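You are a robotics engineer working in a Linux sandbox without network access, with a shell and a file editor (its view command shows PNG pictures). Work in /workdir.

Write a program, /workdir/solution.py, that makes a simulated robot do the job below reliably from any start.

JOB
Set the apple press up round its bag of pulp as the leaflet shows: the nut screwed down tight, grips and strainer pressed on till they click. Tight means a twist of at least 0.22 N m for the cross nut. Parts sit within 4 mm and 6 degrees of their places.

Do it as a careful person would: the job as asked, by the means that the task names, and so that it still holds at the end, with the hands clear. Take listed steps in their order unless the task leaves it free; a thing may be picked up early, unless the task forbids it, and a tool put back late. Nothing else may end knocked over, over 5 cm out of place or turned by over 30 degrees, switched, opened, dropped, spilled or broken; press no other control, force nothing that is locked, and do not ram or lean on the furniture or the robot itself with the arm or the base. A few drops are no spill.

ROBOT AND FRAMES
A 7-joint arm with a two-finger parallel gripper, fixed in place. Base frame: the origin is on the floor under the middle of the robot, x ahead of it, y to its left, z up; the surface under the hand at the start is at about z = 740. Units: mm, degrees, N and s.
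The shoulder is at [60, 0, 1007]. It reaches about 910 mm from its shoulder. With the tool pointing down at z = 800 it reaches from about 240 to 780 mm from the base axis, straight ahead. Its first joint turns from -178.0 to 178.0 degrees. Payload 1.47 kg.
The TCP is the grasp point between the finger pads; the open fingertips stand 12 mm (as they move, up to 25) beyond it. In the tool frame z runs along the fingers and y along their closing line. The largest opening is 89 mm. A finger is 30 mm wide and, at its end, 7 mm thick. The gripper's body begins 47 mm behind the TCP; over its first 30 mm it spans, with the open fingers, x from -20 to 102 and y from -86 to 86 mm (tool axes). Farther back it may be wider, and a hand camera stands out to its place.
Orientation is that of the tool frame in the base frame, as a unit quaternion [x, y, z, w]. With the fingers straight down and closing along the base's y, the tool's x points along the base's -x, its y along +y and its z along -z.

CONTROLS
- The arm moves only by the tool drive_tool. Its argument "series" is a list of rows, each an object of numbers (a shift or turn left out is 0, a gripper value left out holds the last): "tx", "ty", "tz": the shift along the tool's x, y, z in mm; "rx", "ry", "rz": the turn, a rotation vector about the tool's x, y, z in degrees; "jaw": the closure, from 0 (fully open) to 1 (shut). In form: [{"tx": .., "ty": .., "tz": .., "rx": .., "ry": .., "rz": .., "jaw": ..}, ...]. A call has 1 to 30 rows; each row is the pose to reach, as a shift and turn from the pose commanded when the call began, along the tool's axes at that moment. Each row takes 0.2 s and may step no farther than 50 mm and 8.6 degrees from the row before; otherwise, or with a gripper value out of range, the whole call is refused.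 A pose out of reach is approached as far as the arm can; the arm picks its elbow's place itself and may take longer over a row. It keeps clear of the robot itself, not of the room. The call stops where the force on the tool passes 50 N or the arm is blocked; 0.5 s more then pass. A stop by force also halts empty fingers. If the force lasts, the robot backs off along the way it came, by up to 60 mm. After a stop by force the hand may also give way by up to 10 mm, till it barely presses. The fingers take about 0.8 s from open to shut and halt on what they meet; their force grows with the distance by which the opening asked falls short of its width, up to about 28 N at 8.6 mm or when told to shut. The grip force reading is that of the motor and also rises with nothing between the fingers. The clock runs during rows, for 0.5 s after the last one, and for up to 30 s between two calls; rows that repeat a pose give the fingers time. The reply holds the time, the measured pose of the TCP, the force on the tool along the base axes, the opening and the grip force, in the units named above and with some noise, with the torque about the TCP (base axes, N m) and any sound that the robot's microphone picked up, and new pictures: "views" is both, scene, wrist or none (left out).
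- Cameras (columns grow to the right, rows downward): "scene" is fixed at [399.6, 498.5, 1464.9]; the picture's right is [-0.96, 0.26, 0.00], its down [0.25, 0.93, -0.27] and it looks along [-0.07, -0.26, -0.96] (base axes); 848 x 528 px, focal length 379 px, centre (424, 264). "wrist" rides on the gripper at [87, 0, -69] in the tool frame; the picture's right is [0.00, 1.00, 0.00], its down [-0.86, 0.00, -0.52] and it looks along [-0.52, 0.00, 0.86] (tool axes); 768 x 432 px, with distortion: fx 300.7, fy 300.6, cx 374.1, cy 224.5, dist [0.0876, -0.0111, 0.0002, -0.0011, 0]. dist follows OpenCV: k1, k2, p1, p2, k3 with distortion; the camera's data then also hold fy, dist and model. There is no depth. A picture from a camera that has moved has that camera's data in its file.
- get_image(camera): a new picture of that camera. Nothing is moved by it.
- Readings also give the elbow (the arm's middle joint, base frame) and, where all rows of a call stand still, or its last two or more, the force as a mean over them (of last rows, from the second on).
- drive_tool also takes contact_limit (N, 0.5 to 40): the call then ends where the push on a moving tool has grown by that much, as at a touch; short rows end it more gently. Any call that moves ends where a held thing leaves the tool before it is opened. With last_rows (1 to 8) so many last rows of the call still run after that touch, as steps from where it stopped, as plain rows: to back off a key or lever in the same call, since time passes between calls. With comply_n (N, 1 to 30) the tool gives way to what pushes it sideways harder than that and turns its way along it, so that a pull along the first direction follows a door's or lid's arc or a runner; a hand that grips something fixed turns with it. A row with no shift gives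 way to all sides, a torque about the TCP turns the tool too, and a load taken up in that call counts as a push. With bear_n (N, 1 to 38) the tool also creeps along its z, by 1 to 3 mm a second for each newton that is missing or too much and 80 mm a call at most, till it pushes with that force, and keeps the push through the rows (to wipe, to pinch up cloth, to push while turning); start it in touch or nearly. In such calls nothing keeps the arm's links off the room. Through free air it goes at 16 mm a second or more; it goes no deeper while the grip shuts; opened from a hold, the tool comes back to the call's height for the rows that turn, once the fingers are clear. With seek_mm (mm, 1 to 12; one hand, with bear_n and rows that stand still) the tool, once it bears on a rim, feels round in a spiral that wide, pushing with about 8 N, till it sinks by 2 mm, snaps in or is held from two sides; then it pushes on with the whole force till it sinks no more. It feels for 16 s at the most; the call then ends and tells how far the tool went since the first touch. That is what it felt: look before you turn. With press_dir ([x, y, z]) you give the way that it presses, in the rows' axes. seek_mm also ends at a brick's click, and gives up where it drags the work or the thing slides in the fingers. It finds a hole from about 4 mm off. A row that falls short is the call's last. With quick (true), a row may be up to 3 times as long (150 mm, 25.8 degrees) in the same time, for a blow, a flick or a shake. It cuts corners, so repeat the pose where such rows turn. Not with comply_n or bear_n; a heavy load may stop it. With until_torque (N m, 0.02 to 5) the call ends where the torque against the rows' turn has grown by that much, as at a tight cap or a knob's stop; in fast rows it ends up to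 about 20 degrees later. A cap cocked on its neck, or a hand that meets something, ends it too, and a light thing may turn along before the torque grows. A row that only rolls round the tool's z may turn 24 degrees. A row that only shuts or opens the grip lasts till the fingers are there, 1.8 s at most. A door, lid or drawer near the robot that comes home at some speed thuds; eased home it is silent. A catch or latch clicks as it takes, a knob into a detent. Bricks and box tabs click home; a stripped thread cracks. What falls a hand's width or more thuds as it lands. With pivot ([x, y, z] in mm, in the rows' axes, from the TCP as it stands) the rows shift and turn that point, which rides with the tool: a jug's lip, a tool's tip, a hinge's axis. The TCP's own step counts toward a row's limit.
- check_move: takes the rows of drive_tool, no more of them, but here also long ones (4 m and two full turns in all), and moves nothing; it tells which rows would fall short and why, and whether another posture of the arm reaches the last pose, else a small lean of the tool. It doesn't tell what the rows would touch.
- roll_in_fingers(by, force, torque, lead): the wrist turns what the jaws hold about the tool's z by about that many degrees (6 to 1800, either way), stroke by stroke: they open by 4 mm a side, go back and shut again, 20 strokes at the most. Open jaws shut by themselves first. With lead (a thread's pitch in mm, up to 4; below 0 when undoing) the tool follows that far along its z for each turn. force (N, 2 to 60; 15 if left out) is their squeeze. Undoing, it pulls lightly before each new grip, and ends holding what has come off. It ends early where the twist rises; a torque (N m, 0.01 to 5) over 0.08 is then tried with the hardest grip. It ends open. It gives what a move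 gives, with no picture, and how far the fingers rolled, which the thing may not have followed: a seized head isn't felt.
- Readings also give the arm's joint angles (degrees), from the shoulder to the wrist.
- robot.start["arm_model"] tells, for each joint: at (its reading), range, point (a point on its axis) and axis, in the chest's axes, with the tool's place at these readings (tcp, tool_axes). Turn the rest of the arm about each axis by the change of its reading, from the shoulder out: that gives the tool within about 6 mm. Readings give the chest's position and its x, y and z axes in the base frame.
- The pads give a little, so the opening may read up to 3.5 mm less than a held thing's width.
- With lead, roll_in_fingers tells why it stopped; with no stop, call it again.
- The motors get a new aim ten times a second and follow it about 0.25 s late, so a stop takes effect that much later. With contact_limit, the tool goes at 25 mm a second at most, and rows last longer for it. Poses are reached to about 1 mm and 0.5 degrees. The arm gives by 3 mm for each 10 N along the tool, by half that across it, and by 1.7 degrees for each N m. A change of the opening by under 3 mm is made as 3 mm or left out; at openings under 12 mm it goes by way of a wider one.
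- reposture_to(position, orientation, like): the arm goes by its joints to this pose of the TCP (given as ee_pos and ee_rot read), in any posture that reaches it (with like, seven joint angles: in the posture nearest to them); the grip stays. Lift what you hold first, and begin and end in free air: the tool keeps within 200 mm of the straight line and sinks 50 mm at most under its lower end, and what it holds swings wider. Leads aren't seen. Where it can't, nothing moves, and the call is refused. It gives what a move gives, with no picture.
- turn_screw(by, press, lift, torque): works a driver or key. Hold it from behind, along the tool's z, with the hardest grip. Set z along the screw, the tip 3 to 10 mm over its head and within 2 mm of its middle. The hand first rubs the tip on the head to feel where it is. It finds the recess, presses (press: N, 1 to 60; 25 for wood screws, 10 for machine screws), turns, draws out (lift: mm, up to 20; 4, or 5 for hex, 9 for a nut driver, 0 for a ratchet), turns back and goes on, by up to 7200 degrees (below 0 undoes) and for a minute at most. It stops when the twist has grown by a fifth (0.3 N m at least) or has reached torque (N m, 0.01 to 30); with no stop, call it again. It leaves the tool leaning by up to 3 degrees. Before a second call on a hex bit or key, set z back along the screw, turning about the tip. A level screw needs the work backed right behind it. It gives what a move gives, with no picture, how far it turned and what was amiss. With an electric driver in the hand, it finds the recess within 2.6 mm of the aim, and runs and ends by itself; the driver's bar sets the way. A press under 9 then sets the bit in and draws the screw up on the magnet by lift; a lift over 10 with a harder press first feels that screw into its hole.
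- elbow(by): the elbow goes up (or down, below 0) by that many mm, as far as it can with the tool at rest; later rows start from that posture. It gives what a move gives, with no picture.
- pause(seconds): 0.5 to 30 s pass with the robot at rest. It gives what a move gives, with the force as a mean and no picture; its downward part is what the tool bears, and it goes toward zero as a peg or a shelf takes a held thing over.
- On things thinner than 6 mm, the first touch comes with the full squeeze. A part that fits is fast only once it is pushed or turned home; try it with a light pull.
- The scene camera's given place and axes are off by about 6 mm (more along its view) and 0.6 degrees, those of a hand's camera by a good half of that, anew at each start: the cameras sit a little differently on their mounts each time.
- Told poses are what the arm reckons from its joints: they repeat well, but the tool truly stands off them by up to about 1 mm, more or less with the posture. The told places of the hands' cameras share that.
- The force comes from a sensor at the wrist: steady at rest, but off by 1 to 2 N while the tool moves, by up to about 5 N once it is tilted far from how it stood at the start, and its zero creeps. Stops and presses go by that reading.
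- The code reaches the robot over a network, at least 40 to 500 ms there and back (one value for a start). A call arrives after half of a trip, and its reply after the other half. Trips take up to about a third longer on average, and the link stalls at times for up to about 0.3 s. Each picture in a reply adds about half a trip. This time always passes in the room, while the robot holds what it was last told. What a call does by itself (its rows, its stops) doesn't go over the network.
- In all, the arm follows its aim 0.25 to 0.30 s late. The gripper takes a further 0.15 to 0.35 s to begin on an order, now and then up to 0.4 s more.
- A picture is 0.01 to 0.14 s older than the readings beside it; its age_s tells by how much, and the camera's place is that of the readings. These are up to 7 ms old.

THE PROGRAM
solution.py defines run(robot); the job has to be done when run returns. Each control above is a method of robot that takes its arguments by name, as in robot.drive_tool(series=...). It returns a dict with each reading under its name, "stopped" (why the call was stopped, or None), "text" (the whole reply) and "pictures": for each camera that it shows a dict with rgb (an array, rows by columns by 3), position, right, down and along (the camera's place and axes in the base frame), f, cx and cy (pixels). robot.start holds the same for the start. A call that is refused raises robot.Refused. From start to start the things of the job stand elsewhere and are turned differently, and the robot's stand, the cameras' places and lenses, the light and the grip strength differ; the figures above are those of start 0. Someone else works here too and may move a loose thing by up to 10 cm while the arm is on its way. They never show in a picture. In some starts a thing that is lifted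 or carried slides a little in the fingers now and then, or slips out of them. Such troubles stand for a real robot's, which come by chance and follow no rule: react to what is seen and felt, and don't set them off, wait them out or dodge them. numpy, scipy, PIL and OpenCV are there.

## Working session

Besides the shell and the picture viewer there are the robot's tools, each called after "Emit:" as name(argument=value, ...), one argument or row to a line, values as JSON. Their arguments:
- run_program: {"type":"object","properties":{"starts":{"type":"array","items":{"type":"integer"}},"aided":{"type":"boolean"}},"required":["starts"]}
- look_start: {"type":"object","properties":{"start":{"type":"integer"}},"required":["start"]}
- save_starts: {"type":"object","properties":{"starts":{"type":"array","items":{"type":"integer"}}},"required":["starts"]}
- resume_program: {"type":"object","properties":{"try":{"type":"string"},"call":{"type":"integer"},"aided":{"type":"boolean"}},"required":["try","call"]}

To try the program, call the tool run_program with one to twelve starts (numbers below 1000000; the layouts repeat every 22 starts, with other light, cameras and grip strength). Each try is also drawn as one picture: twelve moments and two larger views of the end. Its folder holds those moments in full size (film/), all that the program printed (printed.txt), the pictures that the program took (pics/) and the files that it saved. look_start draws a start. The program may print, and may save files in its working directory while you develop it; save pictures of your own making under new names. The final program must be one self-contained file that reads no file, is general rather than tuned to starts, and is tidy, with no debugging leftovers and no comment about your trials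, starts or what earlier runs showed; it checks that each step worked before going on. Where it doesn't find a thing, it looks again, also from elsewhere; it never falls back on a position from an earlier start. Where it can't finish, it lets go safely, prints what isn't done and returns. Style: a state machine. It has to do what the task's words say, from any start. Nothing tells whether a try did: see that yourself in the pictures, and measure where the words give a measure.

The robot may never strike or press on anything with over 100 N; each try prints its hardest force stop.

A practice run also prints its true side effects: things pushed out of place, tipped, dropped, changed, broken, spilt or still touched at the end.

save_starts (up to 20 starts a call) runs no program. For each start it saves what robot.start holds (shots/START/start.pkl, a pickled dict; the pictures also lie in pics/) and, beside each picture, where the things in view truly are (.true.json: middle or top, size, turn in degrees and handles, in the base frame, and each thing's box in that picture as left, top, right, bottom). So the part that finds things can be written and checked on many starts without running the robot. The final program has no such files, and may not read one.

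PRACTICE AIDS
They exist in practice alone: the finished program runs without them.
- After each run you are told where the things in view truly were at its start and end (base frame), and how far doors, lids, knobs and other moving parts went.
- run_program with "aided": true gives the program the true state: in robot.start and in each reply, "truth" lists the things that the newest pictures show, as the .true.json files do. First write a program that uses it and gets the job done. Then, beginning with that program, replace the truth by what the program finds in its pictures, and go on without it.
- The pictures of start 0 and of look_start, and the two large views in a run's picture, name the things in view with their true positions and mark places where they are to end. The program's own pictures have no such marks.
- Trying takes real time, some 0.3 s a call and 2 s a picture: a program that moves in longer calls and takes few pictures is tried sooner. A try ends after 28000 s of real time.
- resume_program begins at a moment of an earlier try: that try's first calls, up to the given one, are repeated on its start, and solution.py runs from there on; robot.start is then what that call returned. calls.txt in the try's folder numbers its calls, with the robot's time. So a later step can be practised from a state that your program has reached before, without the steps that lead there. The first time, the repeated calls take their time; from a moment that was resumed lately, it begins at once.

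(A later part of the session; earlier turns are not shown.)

```bash
cd /workdir; ls; wc -l src/*.py dev/*.py; free -m; ls runs 2>/dev/null | tail; df -h . | tail -1
```

```text
__pycache__
build.sh
dev
keep
lg
pics
runs
shots
solution.py
src
start0
tmp
   200 src/a_geometry.py
   197 src/b_parts.py
   281 src/c_pictures.py
   395 src/d_finding.py
   231 src/e_arm.py
   361 src/f_planning.py
    86 src/g_steps.py
   633 src/h_job.py
    85 dev/dbg.py
    12 dev/e1.py
    18 dev/e2.py
    18 dev/e3.py
    23 dev/e4.py
    24 dev/e5.py
    53 dev/gym.py
    43 dev/lib0.py
     8 dev/probe.py
     2 dev/x.py
  2670 total
               total        used        free      shared  buff/cache   available
Mem:            3984         345        3449          13         426        3638
Swap:              0           0           0
034_start104
034_start105
034_start106
034_start107
034_start108
034_start109
034_start110
034_start111
034_start112
034_start113
/dev/vda        252G  9.5G   72G  12% /
```

```bash
cd /workdir; cat src/e_arm.py src/f_planning.py
```

```text
# ---------------------------------------------------------------- the arm

def tool_down(heading, pitch=0.0):
    """The fingers down, the hand camera looking toward the heading; a pitch lifts the camera over them."""
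    return turn(z=heading) @ turn(y=pitch + 180)


CAMERA_AT, CAMERA_VIEW = np.array([87.0, 0.0, -69.0]), np.array([-0.5175, 0.0, 0.8557])


def viewpoint(target, heading, pitch, distance, roll=0.0):
    """The tool pose from which the hand camera looks at the target; a roll turns it about the line of sight."""
    return shift(*target) @ tool_down(heading, pitch) @ turn(*roll * CAMERA_VIEW) @ shift(*-(CAMERA_AT + distance * CAMERA_VIEW))


class Kinematics:
    """The arm's joints, kept to the posture with the elbow up in the plane of the reach."""
    MOVING = [0, 1, 3, 4, 5, 6]
    MAST, MAST_ROOM = np.array([-110.0, 160.0]), [120] * 5 + [142] * 3

    def __init__(self, start):
        model, chest = start["arm_model"], shift(*start["chest position"])
        chest[:3, :3] = np.transpose(start["chest axes"])
        self.at, self.range = np.array(model["at"]), np.array(model["range"])
        self.points = apply(chest, model["point"])
        self.axes = unit(np.array(model["axis"]) @ chest[:3, :3].T)
        tool = shift(*model["tcp"])
        tool[:3, :3] = Rotation.from_matrix(np.transpose(model["tool_axes"])).as_matrix()
        self.tool, self.shoulder = chest @ tool, self.points[1]
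        self.crosses = [np.cross(np.eye(3), axis) for axis in self.axes]

    def forward(self, joints):
        """For rows of joint angles: the tool's poses and the joints' points and axes."""
        angles = np.radians(np.atleast_2d(joints) - self.at)
        R, p = np.tile(np.eye(3), (len(angles), 1, 1)), np.zeros((len(angles), 3))
        points, axes = [], []
        for angle, point, axis, K in zip(angles.T, self.points, self.axes, self.crosses):
            points.append(R @ point + p)
            axes.append(R @ axis)
            R = R @ (np.eye(3) + np.sin(angle)[:, None, None] * K + (1 - np.cos(angle))[:, None, None] * (K @ K))
            p = points[-1] - R @ point
        poses = np.tile(np.eye(4), (len(angles), 1, 1))
        poses[:, :3, :3], poses[:, :3, 3] = R, p
        return poses @ self.tool, np.stack(points, 1), np.stack(axes, 1)

    def solve(self, poses):
        """Joint angles for tool poses, and which of the poses the arm reaches with ease."""
        poses = np.reshape(poses, (-1, 4, 4))
        wrists = poses[:, :3, 3] - 247 * poses[:, :3, 2] - self.shoulder
        joints = np.tile([0.0, 15.0, 0.0, 85.0, 0.0, 75.0, 0.0], (len(poses), 1))
        joints[:, 0] = bearing(wrists.T)
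        joints[:, 6] = joints[:, 0] + 270 - bearing(poses[:, :3, 1].T)
        for _ in range(22):
            reached, points, axes = self.forward(joints)
            twist = Rotation.from_matrix(poses[:, :3, :3] @ reached[:, :3, :3].transpose(0, 2, 1)).as_rotvec()
            error = np.c_[poses[:, :3, 3] - reached[:, :3, 3], 300 * twist]
            slopes = np.concatenate([np.cross(axes, reached[:, None, :3, 3] - points), 300 * axes], 2)[:, self.MOVING]
            normal = slopes @ slopes.transpose(0, 2, 1) + 30 * np.eye(6)
            step = np.degrees(np.linalg.solve(normal, slopes @ error[:, :, None])[:, :, 0])
            joints[:, self.MOVING] += step / np.maximum(1, np.abs(step).max(1, keepdims=True) / 20)
            joints[:, 3] = np.maximum(joints[:, 3], 22)
        joints[:, [0, 4, 6]] = wrap(joints[:, [0, 4, 6]])
        inside = ((joints > self.range[:, 0] + 4) & (joints < self.range[:, 1] - 4)).all(1)
        chain = np.array([*np.linspace(points[:, 3], points[:, 5], 6), points[:, 6], reached[:, :3, 3]])
        inside &= (length(chain[..., :2] - self.MAST).T > self.MAST_ROOM).all(1)
        return joints, inside & (length(error) < 0.5) & (joints[:, [1, 3, 5]] > [-65, 26, -40]).all(1)

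    def can_follow(self, poses):
        """Whether the arm reaches all the poses of a short way in one posture."""
        joints, reached = self.solve(poses)
        return reached.all() and np.ptp(joints, axis=0).max() < 150

    def strain(self, joints):
        """A cost that grows toward the joints' ends, a stretched arm and a straight wrist."""
        room = np.minimum(joints - self.range[:, 0], self.range[:, 1] - joints).min(-1)
        return (np.clip(1 - room / 30, 0, 1) + np.clip((40 - joints[..., 3]) / 18, 0, 1)
                + np.clip((35 - joints[..., 5]) / 20, 0, 1.5) + np.abs(joints[..., 6]) / 400)

    def links(self, joints):
        """Balls that hold the arm from its elbow to its wrist: their centres and radii."""
        _, points, axes = self.forward(joints)
        elbow, wrist, last = points[0, 3], points[0, 5], points[0, 6]
        forearm = [wrist - axes[0, 4] * back for back in (0, 55, 110, 165, 220, 280)]
        return np.array([elbow, *forearm, last - 70 * axes[0, 6], (wrist + last) / 2]), \
            np.array([85, 62, 58, 55, 55, 60, 70, 42, 50])


class Arm:
    """Drives the tool to poses of the base frame and keeps the latest readings."""
    ROW_KEYS = ("tx", "ty", "tz", "rx", "ry", "rz")

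    def __init__(self, robot):
        self.robot, self.kinematics, self.camera = robot, Kinematics(robot.start), Camera()
        self.heard = ""
        self.note(robot.start)
        self.aim = self.pose
        self.camera_at = inverse(self.pose) @ Picture(robot.start["pictures"]["wrist"], self.camera).told

    def note(self, reply):
        self.stopped = reply.get("stopped") or ("out of reach" if "out of reach" in reply.get("text", "") else None)
        self.heard += str(reply.get("heard", ""))
        self.pose = shift(*reply["ee_pos"])
        self.pose[:3, :3] = Rotation.from_quat(reply["ee_rot"]).as_matrix()
        self.joints = np.array(reply["joint angles"], float)
        self.force, self.torque = np.array(reply["wrist_force"]), np.array(reply["torque"])
        self.opening = reply["width"]

    def drive(self, poses, opening=None, **options):
        """Goes through the poses, one a row.  True if it got to the last."""
        for first in range(0, len(poses), 30):
            part = poses[first:first + 30]
            rows = [dict(zip(self.ROW_KEYS, map(float, as_vector(inverse(self.aim) @ pose)))) for pose in part]
            if opening is not None:
                rows[0]["jaw"] = float(np.clip(1 - opening / MAX_OPENING, 0, 1))
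            self.note(self.robot.drive_tool(series=rows, **options))
            if self.stopped:
                self.aim = nearest_on([self.aim, *part], self.pose[:3, 3]) if "row's line" in self.stopped else self.pose
                return False
            self.aim = part[-1]
        return True

    def line(self, goal, step=30.0, start=None):
        """Rows from the commanded pose, or another start, straight to the goal."""
        start = self.aim if start is None else start
        change = as_vector(inverse(start) @ goal)
        count = int(np.ceil(max(length(change[:3]) / step, length(change[3:]) / 6, 1)))
        return [blend(start, goal, k / count) for k in range(1, count + 1)]

    def move(self, goal, step=30.0, **options):
        return self.drive(self.line(goal, step), **options)

    def settle(self, goal, within=0.4):
        """A move in free air that is repeated till the measured pose is at the goal."""
        self.drive(self.line(goal, 15) + [goal])
        for _ in range(2):
            miss = as_vector(inverse(goal) @ self.pose)
            if self.stopped or length(miss[:3]) < within and length(miss[3:]) < within:
                break
            self.aim = blend(self.aim, self.pose, 0.8)
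            self.drive(self.line(goal) + [goal])

    def bear(self, poses, force, **options):
        """Goes through the poses while pressing straight down with a force."""
        if len(poses):
            self.drive(poses, bear_n=force, press_dir=(-self.aim[2, :3]).tolist(), **options)
            self.aim = self.pose

    def set_opening(self, opening):
        self.drive([self.aim], opening)

    def rest(self, seconds=0.5):
        self.note(self.robot.pause(seconds=seconds))

    def reposture(self, goal, joints):
        """Goes to a pose by the joints.  False if the robot finds no way."""
        try:
            self.note(self.robot.reposture_to(position=goal[:3, 3].tolist(), like=[float(j) for j in joints],
                                              orientation=Rotation.from_matrix(goal[:3, :3]).as_quat().tolist()))
        except self.robot.Refused:
            return False
        self.aim = self.pose
        return True

    def joints_to(self, goal):
        """The joint angles with the elbow up at the commanded pose and at a goal."""
        (first, last), _ = self.kinematics.solve([self.aim, goal])
        first[6] = self.joints[6] + wrap(first[6] - self.joints[6])
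        return first, last

    def swing(self, goal):
        """Goes to a pose high over the bench, in legs, and ends with the elbow up."""
        first, last = self.joints_to(goal)
        legs = np.linspace(first, last, 2 + int(abs(last[0] - first[0]) / 75))
        for begin, end in zip(legs, legs[1:]):
            way = list(self.kinematics.forward(np.linspace(begin, end, 2 + int(np.abs(end - begin).sum() / 7)))[0])
            if not self.reposture(way[-1], end) and self.move(way[0]) and self.drive(way):
                self.reposture(way[-1], end)
            self.check_way()
        if np.abs(self.joints - last)[[2, 6]].max() > 40:
            raise Trouble("the arm is in an awkward posture")

    def ascent(self, pose, height, is_clear):
        """Poses that rise from a pose to a height, drawn in or out where the reach asks for it and the way is clear."""
        inward = (self.kinematics.shoulder - pose[:3, 3]) * [1, 1, 0]
        rise = max(height - pose[2, 3], 0)
        rises, pulls = np.r_[np.linspace(0, rise, 2 + int(rise / 45)), rise], np.arange(-240, 401, 20)
        grid = np.array([[shift(*unit(inward) * pull + UP * z) @ pose for pull in pulls] for z in rises])
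        joints, reached = self.kinematics.solve(grid)
        cost = np.abs(pulls) + 1e4 * ~reached.reshape(len(rises), -1)
        cost += 1e3 * (joints[:, 3].reshape(cost.shape) < np.minimum(26 + rises / 12, 45)[:, None])
        cost[-1] += 1e3 * (joints[-len(pulls):, 1] < -26)
        way = [pose]
        for poses, order in zip(grid[1:], np.argsort(cost[1:])):
            way.append(next(poses[k] for k in order if pulls[k] == 0
                            or all(is_clear(blend(way[-1], poses[k], share)) for share in (1, 0.7, 0.4))))
        return way

    def follow(self, poses, opening=None, or_short=False):
        """Goes through poses in free air; where that will do, only as far as the arm reaches."""
        rows, last = [], self.aim
        for pose in poses:
            if np.abs(pose - last).max() > 0.01:
                rows += self.line(pose, 48, start=last)
            last = pose
        self.drive(rows + [last], opening)
        if not (or_short and self.stopped == "out of reach"):
            self.check_way()

    def check_way(self):
        if self.stopped:
            raise Trouble("it left the fingers" if "left the tool" in self.stopped else "the arm was stopped on its way")

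    def travel(self, goal, height, is_clear, opening=None):
        """Goes up to a height, over and down to the goal."""
        if self.aim[2, 3] < height - 10:
            self.follow(self.ascent(self.aim, height, is_clear))
        way = self.ascent(goal, height, is_clear)[::-1]
        self.swing(way[0])
        self.follow(way, opening)

    def look(self):
        """A picture of the hand camera, placed by the reading of the TCP, which the moves go by."""
        reply = self.robot.drive_tool(series=[{"tz": 0.0}], views="wrist")
        self.note(reply)
        picture = Picture(reply["pictures"]["wrist"], self.camera)
        self.pose[:3, :3] = (picture.told @ inverse(self.camera_at))[:3, :3]
        picture.told = self.pose @ self.camera_at
        picture.fingers = [(finger_shape(self.opening), self.pose)]
        return picture


# ---------------------------------------------------------------- choosing a grasp

def all_round(z, width):
    return [((0, 0, z), turn(z=a)[:3, 0], width, 0.0) for a in range(0, 180, 15)]


def slat(k, z, cost, hoop=0.0):
    return apply(turn(z=16.3 * k), (79.6 + hoop / 2, 0, z)), turn(z=16.3 * k)[:3, 0], 8.8 + hoop, cost


X, Y = np.eye(3)[:2]
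SLATS = [((77.5, 0, 97), X, 13.0, 0.0), *[slat(k, 97, 0.3) for k in (-5, -4, -3, -2, 2, 3, 4, 5)],
         *[slat(k, 8, 2.0) for k in (-5, -2, 0, 2, 5)], *[slat(k, 30, 0.5, 2.0) for k in (-5, 5)]]
# Where the pads may take a part: a point, the closing line, the width there and a cost.
HANDLES = {
    "green half": SLATS, "red half": SLATS,
    "pin": all_round(96, 18.8) + all_round(99, 18.8),
    "half plate": [((CRIB, y, 27), X, 22.0, abs(y) / 50) for y in range(-24, 25, 8)] + [((37.6, 0, 7), X, 73.5, 3.0)]
    + [((x, y, 6.8), UP, 13.6, 2.0) for x, y in ((10, -24), (10, 24), (65, 0))],
    "block": [((x, 0, 16), Y, 22.0, abs(x) / 25) for x in range(-40, 41, 10)]
    + [((x, 0, 12), axis, width, 3.0) for x in (-53, -20, 0, 20, 53) for axis, width in ((Y, 22.0), (UP, 24.0))],
    "thrust plate": all_round(20, 33.6),
    "nut": [((0, 0, 16), Y, 30.0, 0.0), ((0, 0, 8), Y, 30.0, 1.0), ((0, 0, 12), UP, 24.0, 0.0)]
    + [((x, 0, z), X, 9.6, 0.0) for x in (-PEG_X, PEG_X) for z in (32, 35)],
    "grip": all_round(27, 24.0) + [((0, 0, 22), UP, 44.0, 1.0)],
    "dish": [((x, 0, 35), X, 3.0, 0.3) for x in (-48.5, 48.5)]
    + [((x, y, 35), Y, 3.0, 0.5) for x in (-24, 24) for y in (-26.5, 26.5)]
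    + [((x, 0, z), Y, 56.0, 2.0 * (z < 20)) for x in (-28, 28) for z in (10, 34)] + [((x, 0, 22), UP, 44.0, 2.0) for x in (-40, 40)],
    "strainer": all_round(31, 27.6) + all_round(35, 27.6),
}
BITES = {4: 0.6, 8: 0.15, 12: 0.0}
SIDEWAYS = {-11: 0.8, -8: 0.3, 0: 0.0, 8: 0.3, 11: 0.8}
STEEPEST, TIGHTEST, FAR, BACK = 72.0, 1.0, 16.0, 36.0
FIT, SHIFT, TIP, TOPPLE, DRAG = "fit it", "shift it on the bench", "tip it upright", "let it topple", "drag it"


class Grasps:
    """All the ways to hold one kind of part, as poses of the tool in the part's frame."""

    def __init__(self, kind):
        rows = []
        for point, across, width, cost in HANDLES[kind]:
            first = unit(np.cross(np.cross(across, UP if abs(across[2]) < 0.5 else Y), across))
            for y, angle in itertools.product((across, -across), range(0, 360, 10)):
                frame = shift(*point)
                frame[:3, :3] = np.c_[np.cross(y, first), y, first] @ turn(y=angle)[:3, :3]
                rows += [(frame @ shift(-side, 0, bite - fingertip(width)), width, cost + BITES[bite] + SIDEWAYS[side])
                         for bite in BITES for side in SIDEWAYS]
        self.shape, self.heavy, self.fits = SHAPES[kind], kind in HALVES, {}
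        self.tools, self.widths, self.costs = (np.array(column) for column in zip(*rows))
< truncated lines 284-366 >
        keys = np.round(np.c_[tools[:, :3, 3] / 14, tools[:, :3, 1:3].reshape(-1, 6) * 12]).astype(int)
        _, first, which = np.unique(keys, axis=0, return_index=True, return_inverse=True)
        joints, reached = self.kinematics.solve(tools[first])
        lifts = np.clip(BENCH_Z + SPINDLE_Z + 70 - tools[first, 2, 3], 50, 110)
        lifted, liftable = self.kinematics.solve([shift(z=lift) @ tool for lift, tool in zip(lifts, tools[first])])
        strain = np.maximum(self.kinematics.strain(joints), self.kinematics.strain(lifted))
        strain[~reached | ~liftable | (np.abs(lifted - joints).max(1) > 60)] = np.inf
        lean = np.degrees(np.arccos(np.clip(-tools[:, 2, 2], -1, 1)))
        slant = np.degrees(np.arccos(np.clip(-tools[:, 2, :3] @ CAMERA_VIEW, -1, 1)))
        return joints[which.ravel()], strain[which.ravel()] + 0.5 * (lean / 45) ** 2 + 0.3 * (slant / 50) ** 2 + np.abs(tools[:, 2, 1])

    def clearance(self, tools, opening, joints, but=()):
        """How near the hand and arm come to anything at these tool poses and above the first and last of them."""
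        centres, radii = self.kinematics.links(joints)
        things, least = self.site.things(*but) + self.site.bounds, min(FAR, (centres[:, 2] - radii).min() - self.site.bench_z)
        ends = [tools[0]] + [tools[-1]] * bool(np.abs(tools[-1] - tools[0])[:2].max() > 0.1)
        for tool in [*tools[::-1], *(shift(z=rise) @ end for rise in self.RISES for end in ends)]:
            balls = centres + tool[:3, 3] - tools[-1][:3, 3]
            for shape, pose in things:
                least = min(least, gap((finger_shape(opening), tool), (shape, pose)), gap((HAND, tool), (shape, pose)) - 1.5)
                if shape is not self.site.bounds[-1][0]:
                    least = min(least, (shape.distance(apply(inverse(pose), balls)) - radii).min())
                if least < TIGHTEST:
                    return least
        return least

    def crowding(self, tools, opening, joints, but=()):
        """A cost that grows as the clearance shrinks."""
        clear = self.clearance(tools, opening, joints, but)
        if clear < TIGHTEST or len(tools) > 1 and not self.kinematics.can_follow(tools):
            return np.inf
        return 5 / clear - 5 / FAR

    def tilted(self, part, angle):
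        """The part's pose with its far side raised by an angle, as fingers that reach out so will leave it."""
        outward = unit((part.centre - self.kinematics.shoulder) * [1, 1, 0])
        pose = about(part.centre, turn(*angle * np.cross(outward, UP))) @ part.pose
        return standing_at(part.heights.min(), part.shape, pose)

    def choose(self, parts, purpose, routes, shun, tilt=0.0):
        """The best move of one of the parts along one of the routes, or None.  Shunned grasps cost more."""
        grasps, floor = self.grasps_of(parts[0].kind), self.site.bench_z
        origins, goals = [self.tilted(part, tilt) for part in parts], [route[-1] for route in routes]
        pickable = [grasps.suit(purpose) & grasps.above(origin, floor) for origin in origins]
        placeable = [grasps.above(goal, floor) & np.any(pickable, 0) for goal in goals]
        if not np.any(placeable):
            return None
        pick_joints, pick_costs = self.posture_table(origins, grasps, pickable & np.any(placeable, 0))
        place_joints, place_costs = self.posture_table(goals, grasps, np.array(placeable))
        if purpose != TIP:
            pick_costs += [grasps.twists(origin) for origin in origins]
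            place_costs += [grasps.twists(goal) for goal in goals]
        costs = pick_costs[:, None] + place_costs[None] + grasps.costs
        for tool in shun:
            costs += 0.8 * (np.einsum("nij,ij->n", grasps.tools[:, :3, :3], tool[:3, :3]) > 2.9)
        known, best, lowest = {}, None, np.inf
        for p, r, k in zip(*np.unravel_index(np.argsort(costs, axis=None), costs.shape)):
            cost, part, tool, width = costs[p, r, k], parts[p], grasps.tools[k], grasps.widths[k]
            if cost >= lowest - 0.1 or len(known) > (400 if best else 2500):
                break
            if not grasps.fit(k):
                continue
            grasp, opening = origins[p] @ tool, width + 11 + tilt / 3
            ends = [([pose @ tool for pose in routes[r]], width + 8, place_joints[r, k]), ([grasp], opening, pick_joints[p, k])]
            keys = [(np.round(np.array(tools)[[0, -1], :3] * [30, 30, 30, 1]).astype(int).tobytes(), wide) for tools, wide, _ in ends]
            for key, end in zip(keys, ends):
                if key not in known and cost + sum(known.get(key, 0) for key in keys) < lowest:
                    known[key] = self.crowding(*end, [part])
            cost += sum(known.get(key, np.inf) for key in keys)
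            back = self.way_in(part, grasp, opening, pick_joints[p, k]) if cost < lowest else None
            if back is not None:
                best, lowest = Move(part, purpose, inverse(part.pose) @ grasp, tool, width, opening, back, routes[r]), cost
                best.cost = cost
        return best

    def way_in(self, part, grasp, opening, joints):
        """0 if the fingers can come straight down to a grasp, BACK if they can come in lengthwise, else None."""
        def misses_part(tools):
            return all(gap((finger_shape(opening), tool), part) > 1 for tool in tools)
        if misses_part(shift(z=z) @ grasp for z in (0, 6, 14, 28, 50, 80)):
            return 0.0
        tools = [grasp @ shift(z=-BACK * share) for share in (1, 0.6, 0.3, 0)]
        if misses_part(tools) and self.clearance(tools, opening, joints, [part]) > TIGHTEST:
            return BACK if self.clearance(tools[:1], opening, joints) > TIGHTEST else None
        return None

    def best_route(self, part, hold, width, routes):
        """The best of the routes for a part that sits so in the fingers, or None if none is open."""
        ways = [np.array(route) @ inverse(hold) for route in routes]
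        joints, costs = self.postures(np.array([tools[-1] for tools in ways]))
        best, lowest = None, np.inf
        for k in np.argsort(costs)[:40]:
            low = min(apply(ways[k][-1], shape.corners)[:, 2].min() for shape in (HAND, finger_shape(width + 8)))
            if costs[k] < lowest and low > self.site.bench_z + 1:
                cost = costs[k] + self.crowding(ways[k], width + 8, joints[k], [part])
                best, lowest = (routes[k], cost) if cost < lowest else (best, lowest)
        return best

    def posture_table(self, poses, grasps, usable):
        """Joint angles and costs for each pose of a part and each grasp; infinite costs for those not usable."""
        which, ks = np.nonzero(usable)
        joints, costs = np.zeros((*usable.shape, 7)), np.full(usable.shape, np.inf)
        joints[which, ks], costs[which, ks] = self.postures(np.array(poses)[which] @ grasps.tools[ks])
        return joints, costs

    def pressing(self, point, pitches, way=(np.eye(4),)):
        """The best tool pose that has the shut fingertips on a point from above and can go a way from there, or None."""
        tools = np.array([shift(*point) @ tool_down(heading, pitch) @ shift(z=-fingertip(0))
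                          for heading in range(0, 360, 15) for pitch in pitches])
        joints, costs = self.postures(way[-1] @ tools)
        costs = np.maximum(costs, self.postures(tools)[1]) + 20 * (1 + tools[:, 2, 2])
        for k in np.flatnonzero(np.isfinite(costs)):
            costs[k] += self.crowding([shift(z=8 + 12 * abs(tools[k, 2, 0])) @ step @ tools[k] for step in way], 0, joints[k])
        return tools[costs.argmin()] if np.isfinite(costs.min()) else None

    def view_of(self, part):
        """A tool pose over the press from which the hand camera sees a part there."""
        way = bearing(part.centre - self.kinematics.shoulder)
        views = np.array([viewpoint(part.centre, way + side, 25, max(BENCH_Z + 480 - part.centre[2], 200))
                          for side in range(90, 271, 30)])
        return views[self.postures(views)[1].argmin()]

    def next_move(self, parts, routes, shun):
        """A move that gains something; else one that lays a part where there is such a move; else one that changes anything."""
        move, rests = self.gaining_move(parts, routes, shun), RESTS[parts[0].kind]
        for tilt, part in itertools.product((0, 16, 22, 28), parts):
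            for rest in [resting(part.shape, -part.pose[2, :3]), *rests[:2] * (tilt == 0)]:
                move = move or self.shifting(part, [rest], shun, lambda: self.gaining_move([part], routes, ()), tilt)
        for rest, part in itertools.product(rests[:2], parts):
            if move is None and np.abs(rest[2, :3] - part.pose[2, :3]).max() > 0.3:
                move = self.toppling(part, rest, shun)
        return move or first_of(map(self.dragging, parts)) or self.clearing(parts[0], shun)

    def clearing(self, part, shun):
        """A move that lays a part on a free spot of the bench, in any way; None if there is no grasp."""
        poses = [*RESTS[part.kind], grounded(part.shape, -part.pose[2, :3])]
        return first_of(self.choose([part], SHIFT, self.to_free_spots(part, [pose]), shun) for pose in poses)

    def gaining_move(self, parts, routes, shun):
        """The move that fits one of the parts, else one that stands a part upright, else None."""
        kind, upright = parts[0].kind, RESTS[parts[0].kind][0]
        move = None if kind in HALVES and parts[0].pose[2, 2] < 0.8 else self.choose(parts, FIT, routes, shun)
        for part in parts:
            if move is None and part.pose[2, 2] < 0.8 < upright[2, 2]:
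                move = self.tipping(part, shun) or self.shifting(part, [upright], shun, lambda: True)
            if move is None and part.pose[2, 2] < -0.5 and upright[2, 2] > 0.8:
                move = self.toppling(part, upright, shun)
        return move

    def toppling(self, part, rest, shun):
        """A move that sets a part down leaning as little as can be from a resting pose, into which it surely falls."""
        def leaning(angle):
            downs = [[-(turn(*turn(z=way)[:3, 0] * lean) @ rest)[2, :3] for lean in (angle, angle + 10)] for way in range(0, 360, 90)]
            return [grounded(part.shape, down) for down, further in downs if resting(part.shape, further)[2, :3] @ rest[2, :3] > 0.9]
        return first_of(self.choose([part], TOPPLE, self.to_free_spots(part, leaning(angle)), shun) for angle in (20, 35, 50, 60))

    def to_free_spots(self, part, poses):
        """Routes that set a part down in one of these poses, turned any way, where the bench is free."""
        return [[shift(*spot + UP * z) @ turn(z=yaw) @ pose for z in (25, 0)]
                for spot in self.free_spots(part) for pose in poses for yaw in range(0, 360, 30)]

    def shifting(self, part, poses, shun, useful, tilt=0.0):
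        """A move to a free spot of the bench, where the part, in one of these poses, has to pass a test."""
        here, routes = part.pose, self.to_free_spots(part, poses)
        for _ in range(12):
            move = self.choose([part], SHIFT, routes, shun, tilt)
            if move is None:
                break
            part.pose = move.route[-1]
            passed, part.pose = useful(), here
            if passed:
                return move
            routes = [route for route in routes if np.abs(route[-1] - move.route[-1])[:3, :3].max() > 0.1]
        return None

    def tipping(self, part, shun):
        """The move that rolls a nut or a basket half from its side over its bottom rim; None for any other part."""
        site, shape, bore = self.site, part.shape, part.pose[:3, 2]
        if part.kind not in ("nut", *HALVES) or abs(bore[2]) > 0.7 or part.heights.min() > site.bench_z + 3:
            return None
        axis, angle = unit(np.cross(bore, UP)), angle_between(bore, UP)
        rim = min(apply(part.pose, shape.corners[shape.corners[:, 2] < 0.5]), key=lambda corner: corner[2])
        route = [standing_at(part.heights.min() + 0.6, shape, about(rim, turn(*axis * angle * share)) @ part.pose)
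                 for share in np.linspace(0, 1, 10)[1:]]
        if not site.on_bench(apply(route[-1], shape.balance), 0.3 * shape.radius) \
                or any(gap((shape, pose), thing) < 2 for pose in route[1:] for thing in site.things(part)):
            return None
        return self.choose([part], TIP, [route], shun)

    def dragging(self, part):
        """The move that draws a part over the bench by the fingertips on its top, to where it is handier; or None."""
        site, points, balance = self.site, apply(part.pose, part.shape.points), apply(part.pose, part.shape.balance)
        others = site.things(part) + site.bounds
        least = [min(gap(part, other) - 2, 4) for other in others]
        point = points[(length((points - balance)[:, :2]) - 20 * points[:, 2]).argmin()]
        pulls = np.array([turn(z=way)[:3, 0] * far for way in range(0, 360, 20) for far in (50, 100, 160)])
        for pull in pulls[np.argsort(self.handiness(part, (part.centre + pulls) * [1, 1, 0] + site.bench_z * UP))]:
            way = [shift(*pull * share) for share in np.linspace(0, 1, 6)]
            if not site.on_press(part) and site.on_bench(balance + pull, 40) \
                    and all(gap((part.shape, step @ part.pose), other) > room for step in way for other, room in zip(others, least)):
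                tool = self.pressing(point, (0, 20, 40, 55), way)
                if tool is not None:
                    tool = inverse(part.pose) @ tool
                    return Move(part, DRAG, tool, tool, 0, 0, 0, [step @ part.pose for step in way])
        return None

    def handiness(self, part, spots):
        """A cost for each point of the bench as a place for a part: low where there is room and the arm is at ease."""
        site, flat = self.site, apply(inverse(self.site.press.pose), spots)[:, :2]
        room = np.minimum(flat - site.low, site.high - flat).min(-1) + 30
        for (shape, pose), z in itertools.product(site.things(part), (8, 66)):
            room = np.minimum(room, shape.distance(apply(inverse(pose), spots + z * UP)))
        room -= part.shape.radius
        reach = length((spots - self.kinematics.shoulder)[:, :2])
        return np.maximum(70 - room, 0) + 0.3 * np.abs(reach - 450) + 0.03 * length(spots - part.centre) + 1e4 * (room < 12)

    def free_spots(self, part, count=3):
        """The handiest points of the bench, apart from each other."""
        site, chosen = self.site, []
        grid = np.dstack(np.meshgrid(*[np.arange(a + 60, b - 59, 20) for a, b in zip(site.low, site.high)]))
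        spots = apply(site.press.pose, level(grid.reshape(-1, 2), 0))
        cost = self.handiness(part, spots)
        while len(chosen) < count and cost.min() < 1e4:
            chosen.append(spots[cost.argmin()])
            cost[length(spots - chosen[-1]) < 90] = np.inf
        return chosen
```

```bash
cd /workdir; sed -n 48,140p src/f_planning.py
```

```text
                frame[:3, :3] = np.c_[np.cross(y, first), y, first] @ turn(y=angle)[:3, :3]
                rows += [(frame @ shift(-side, 0, bite - fingertip(width)), width, cost + BITES[bite] + SIDEWAYS[side])
                         for bite in BITES for side in SIDEWAYS]
        self.shape, self.heavy, self.fits = SHAPES[kind], kind in HALVES, {}
        self.tools, self.widths, self.costs = (np.array(column) for column in zip(*rows))
        self.tips = np.array([fingertip(width) for width in self.widths])
        if kind == "pin":
            eyes = self.tools[:, :3, :3] @ CAMERA_AT + self.tools[:, :3, 3]
            shaft_span = np.degrees(np.arccos((unit(eyes) * unit(eyes - 80 * UP)).sum(1)))
            self.costs += 0.3 * np.maximum(13 - shaft_span, 0)

    def suit(self, purpose):
        """Which grasps suit a purpose: the nut is fitted along its axis, and is only lifted by its hub."""
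        if self.shape is not SHAPES["nut"]:
            return np.ones(len(self.tools), bool)
        along_axis = (self.tools[:, 2, 2] < -0.999) & (length(self.tools[:, :2, 3]) < 1)
        return {TIP: self.widths < 12, FIT: along_axis}.get(purpose, self.widths > 12)

    def above(self, pose, floor):
        """Which grasps lean no more than they may and keep the hand above the floor, with the part at this pose."""
        upward, heights = pose[2, :3] @ self.tools[:, :3, :3], self.tools[:, :3, 3] @ pose[2, :3] + pose[2, 3]
        tips = self.tips * upward[:, 2] - 15 * np.abs(upward[:, 0]) - (self.widths / 2 + 16) * np.abs(upward[:, 1])
        usable = (heights + tips > floor + 2) & (-upward[:, 2] > np.cos(np.radians(STEEPEST)))
        usable[usable] = heights[usable] + (upward[usable] @ HAND.corners.T).min(1) > floor + 6
        return usable

    def twists(self, pose):
        """For each grasp, a cost for the twist of a heavy part's weight about the closing line."""
        pads = self.tools[:, :3, 3] + self.tools[:, :3, 2] * (self.tips[:, None] - 8)
        levers = np.abs(np.cross(self.shape.balance - pads, self.tools[:, :3, 1]) @ pose[2, :3]) * self.heavy
        return np.where(levers < 42, (levers / 28) ** 2, np.inf)

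    def fit(self, k):
        """Whether the hand touches the part with its pads alone."""
        if k not in self.fits:
            self.fits[k] = all(gap((shape, self.tools[k]), (self.shape, np.eye(4))) > 1.0
                               for shape in (finger_shape(self.widths[k] + 5), HAND))
        return self.fits[k]


def gap(one, other):
    """A lower bound of the distance between two things, each (shape, pose), up to FAR."""
    least = FAR
    for (shape, pose), (body, place) in ((one, other), (other, one)):
        between = inverse(place) @ pose
        middle = apply(between, shape.middle)
        if length(middle - np.clip(middle, body.low, body.high)) > shape.radius + FAR:
            return FAR
        points = apply(between, shape.points)
        points = points[((points > body.low - FAR) & (points < body.high + FAR)).all(1)]
        if len(points):
            least = min(least, body.distance(points).min())
    return least


def first_of(moves):
    return next(filter(None, moves), None)


def standing_at(height, shape, pose):
    """The pose, raised or lowered till the shape's lowest point is at a height."""
    return shift(z=height - apply(pose, shape.corners)[:, 2].min()) @ pose


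class Move:
    """What is to be done with a part: where the tool picks it and how the tool then holds it (both in the
    part's frame), its width there, the opening to come with, how far it comes in along the fingers,
    and the poses on the part's way, the last one its goal."""

    def __init__(self, part, purpose, pick, tool, width, opening, back, route):
        self.part, self.purpose, self.pick, self.tool, self.width = part, purpose, pick, tool, width
        self.opening, self.back, self.route, self.origin = opening, back, route, part.pose


class Planner:
    """Chooses grasps that the arm reaches and that keep the hand clear of everything."""
    RISES = (20, 55, 100, 160, 230)

    def __init__(self, site, kinematics):
        self.site, self.kinematics, self.grasps = site, kinematics, {}

    def grasps_of(self, kind):
        if kind not in self.grasps:
            self.grasps[kind] = Grasps(kind)
        return self.grasps[kind]

    def postures(self, tools):
        """The joint angles for tool poses, and a cost for each that is infinite out of reach."""
        keys = np.round(np.c_[tools[:, :3, 3] / 14, tools[:, :3, 1:3].reshape(-1, 6) * 12]).astype(int)
        _, first, which = np.unique(keys, axis=0, return_index=True, return_inverse=True)
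        joints, reached = self.kinematics.solve(tools[first])
        lifts = np.clip(BENCH_Z + SPINDLE_Z + 70 - tools[first, 2, 3], 50, 110)
        lifted, liftable = self.kinematics.solve([shift(z=lift) @ tool for lift, tool in zip(lifts, tools[first])])
```

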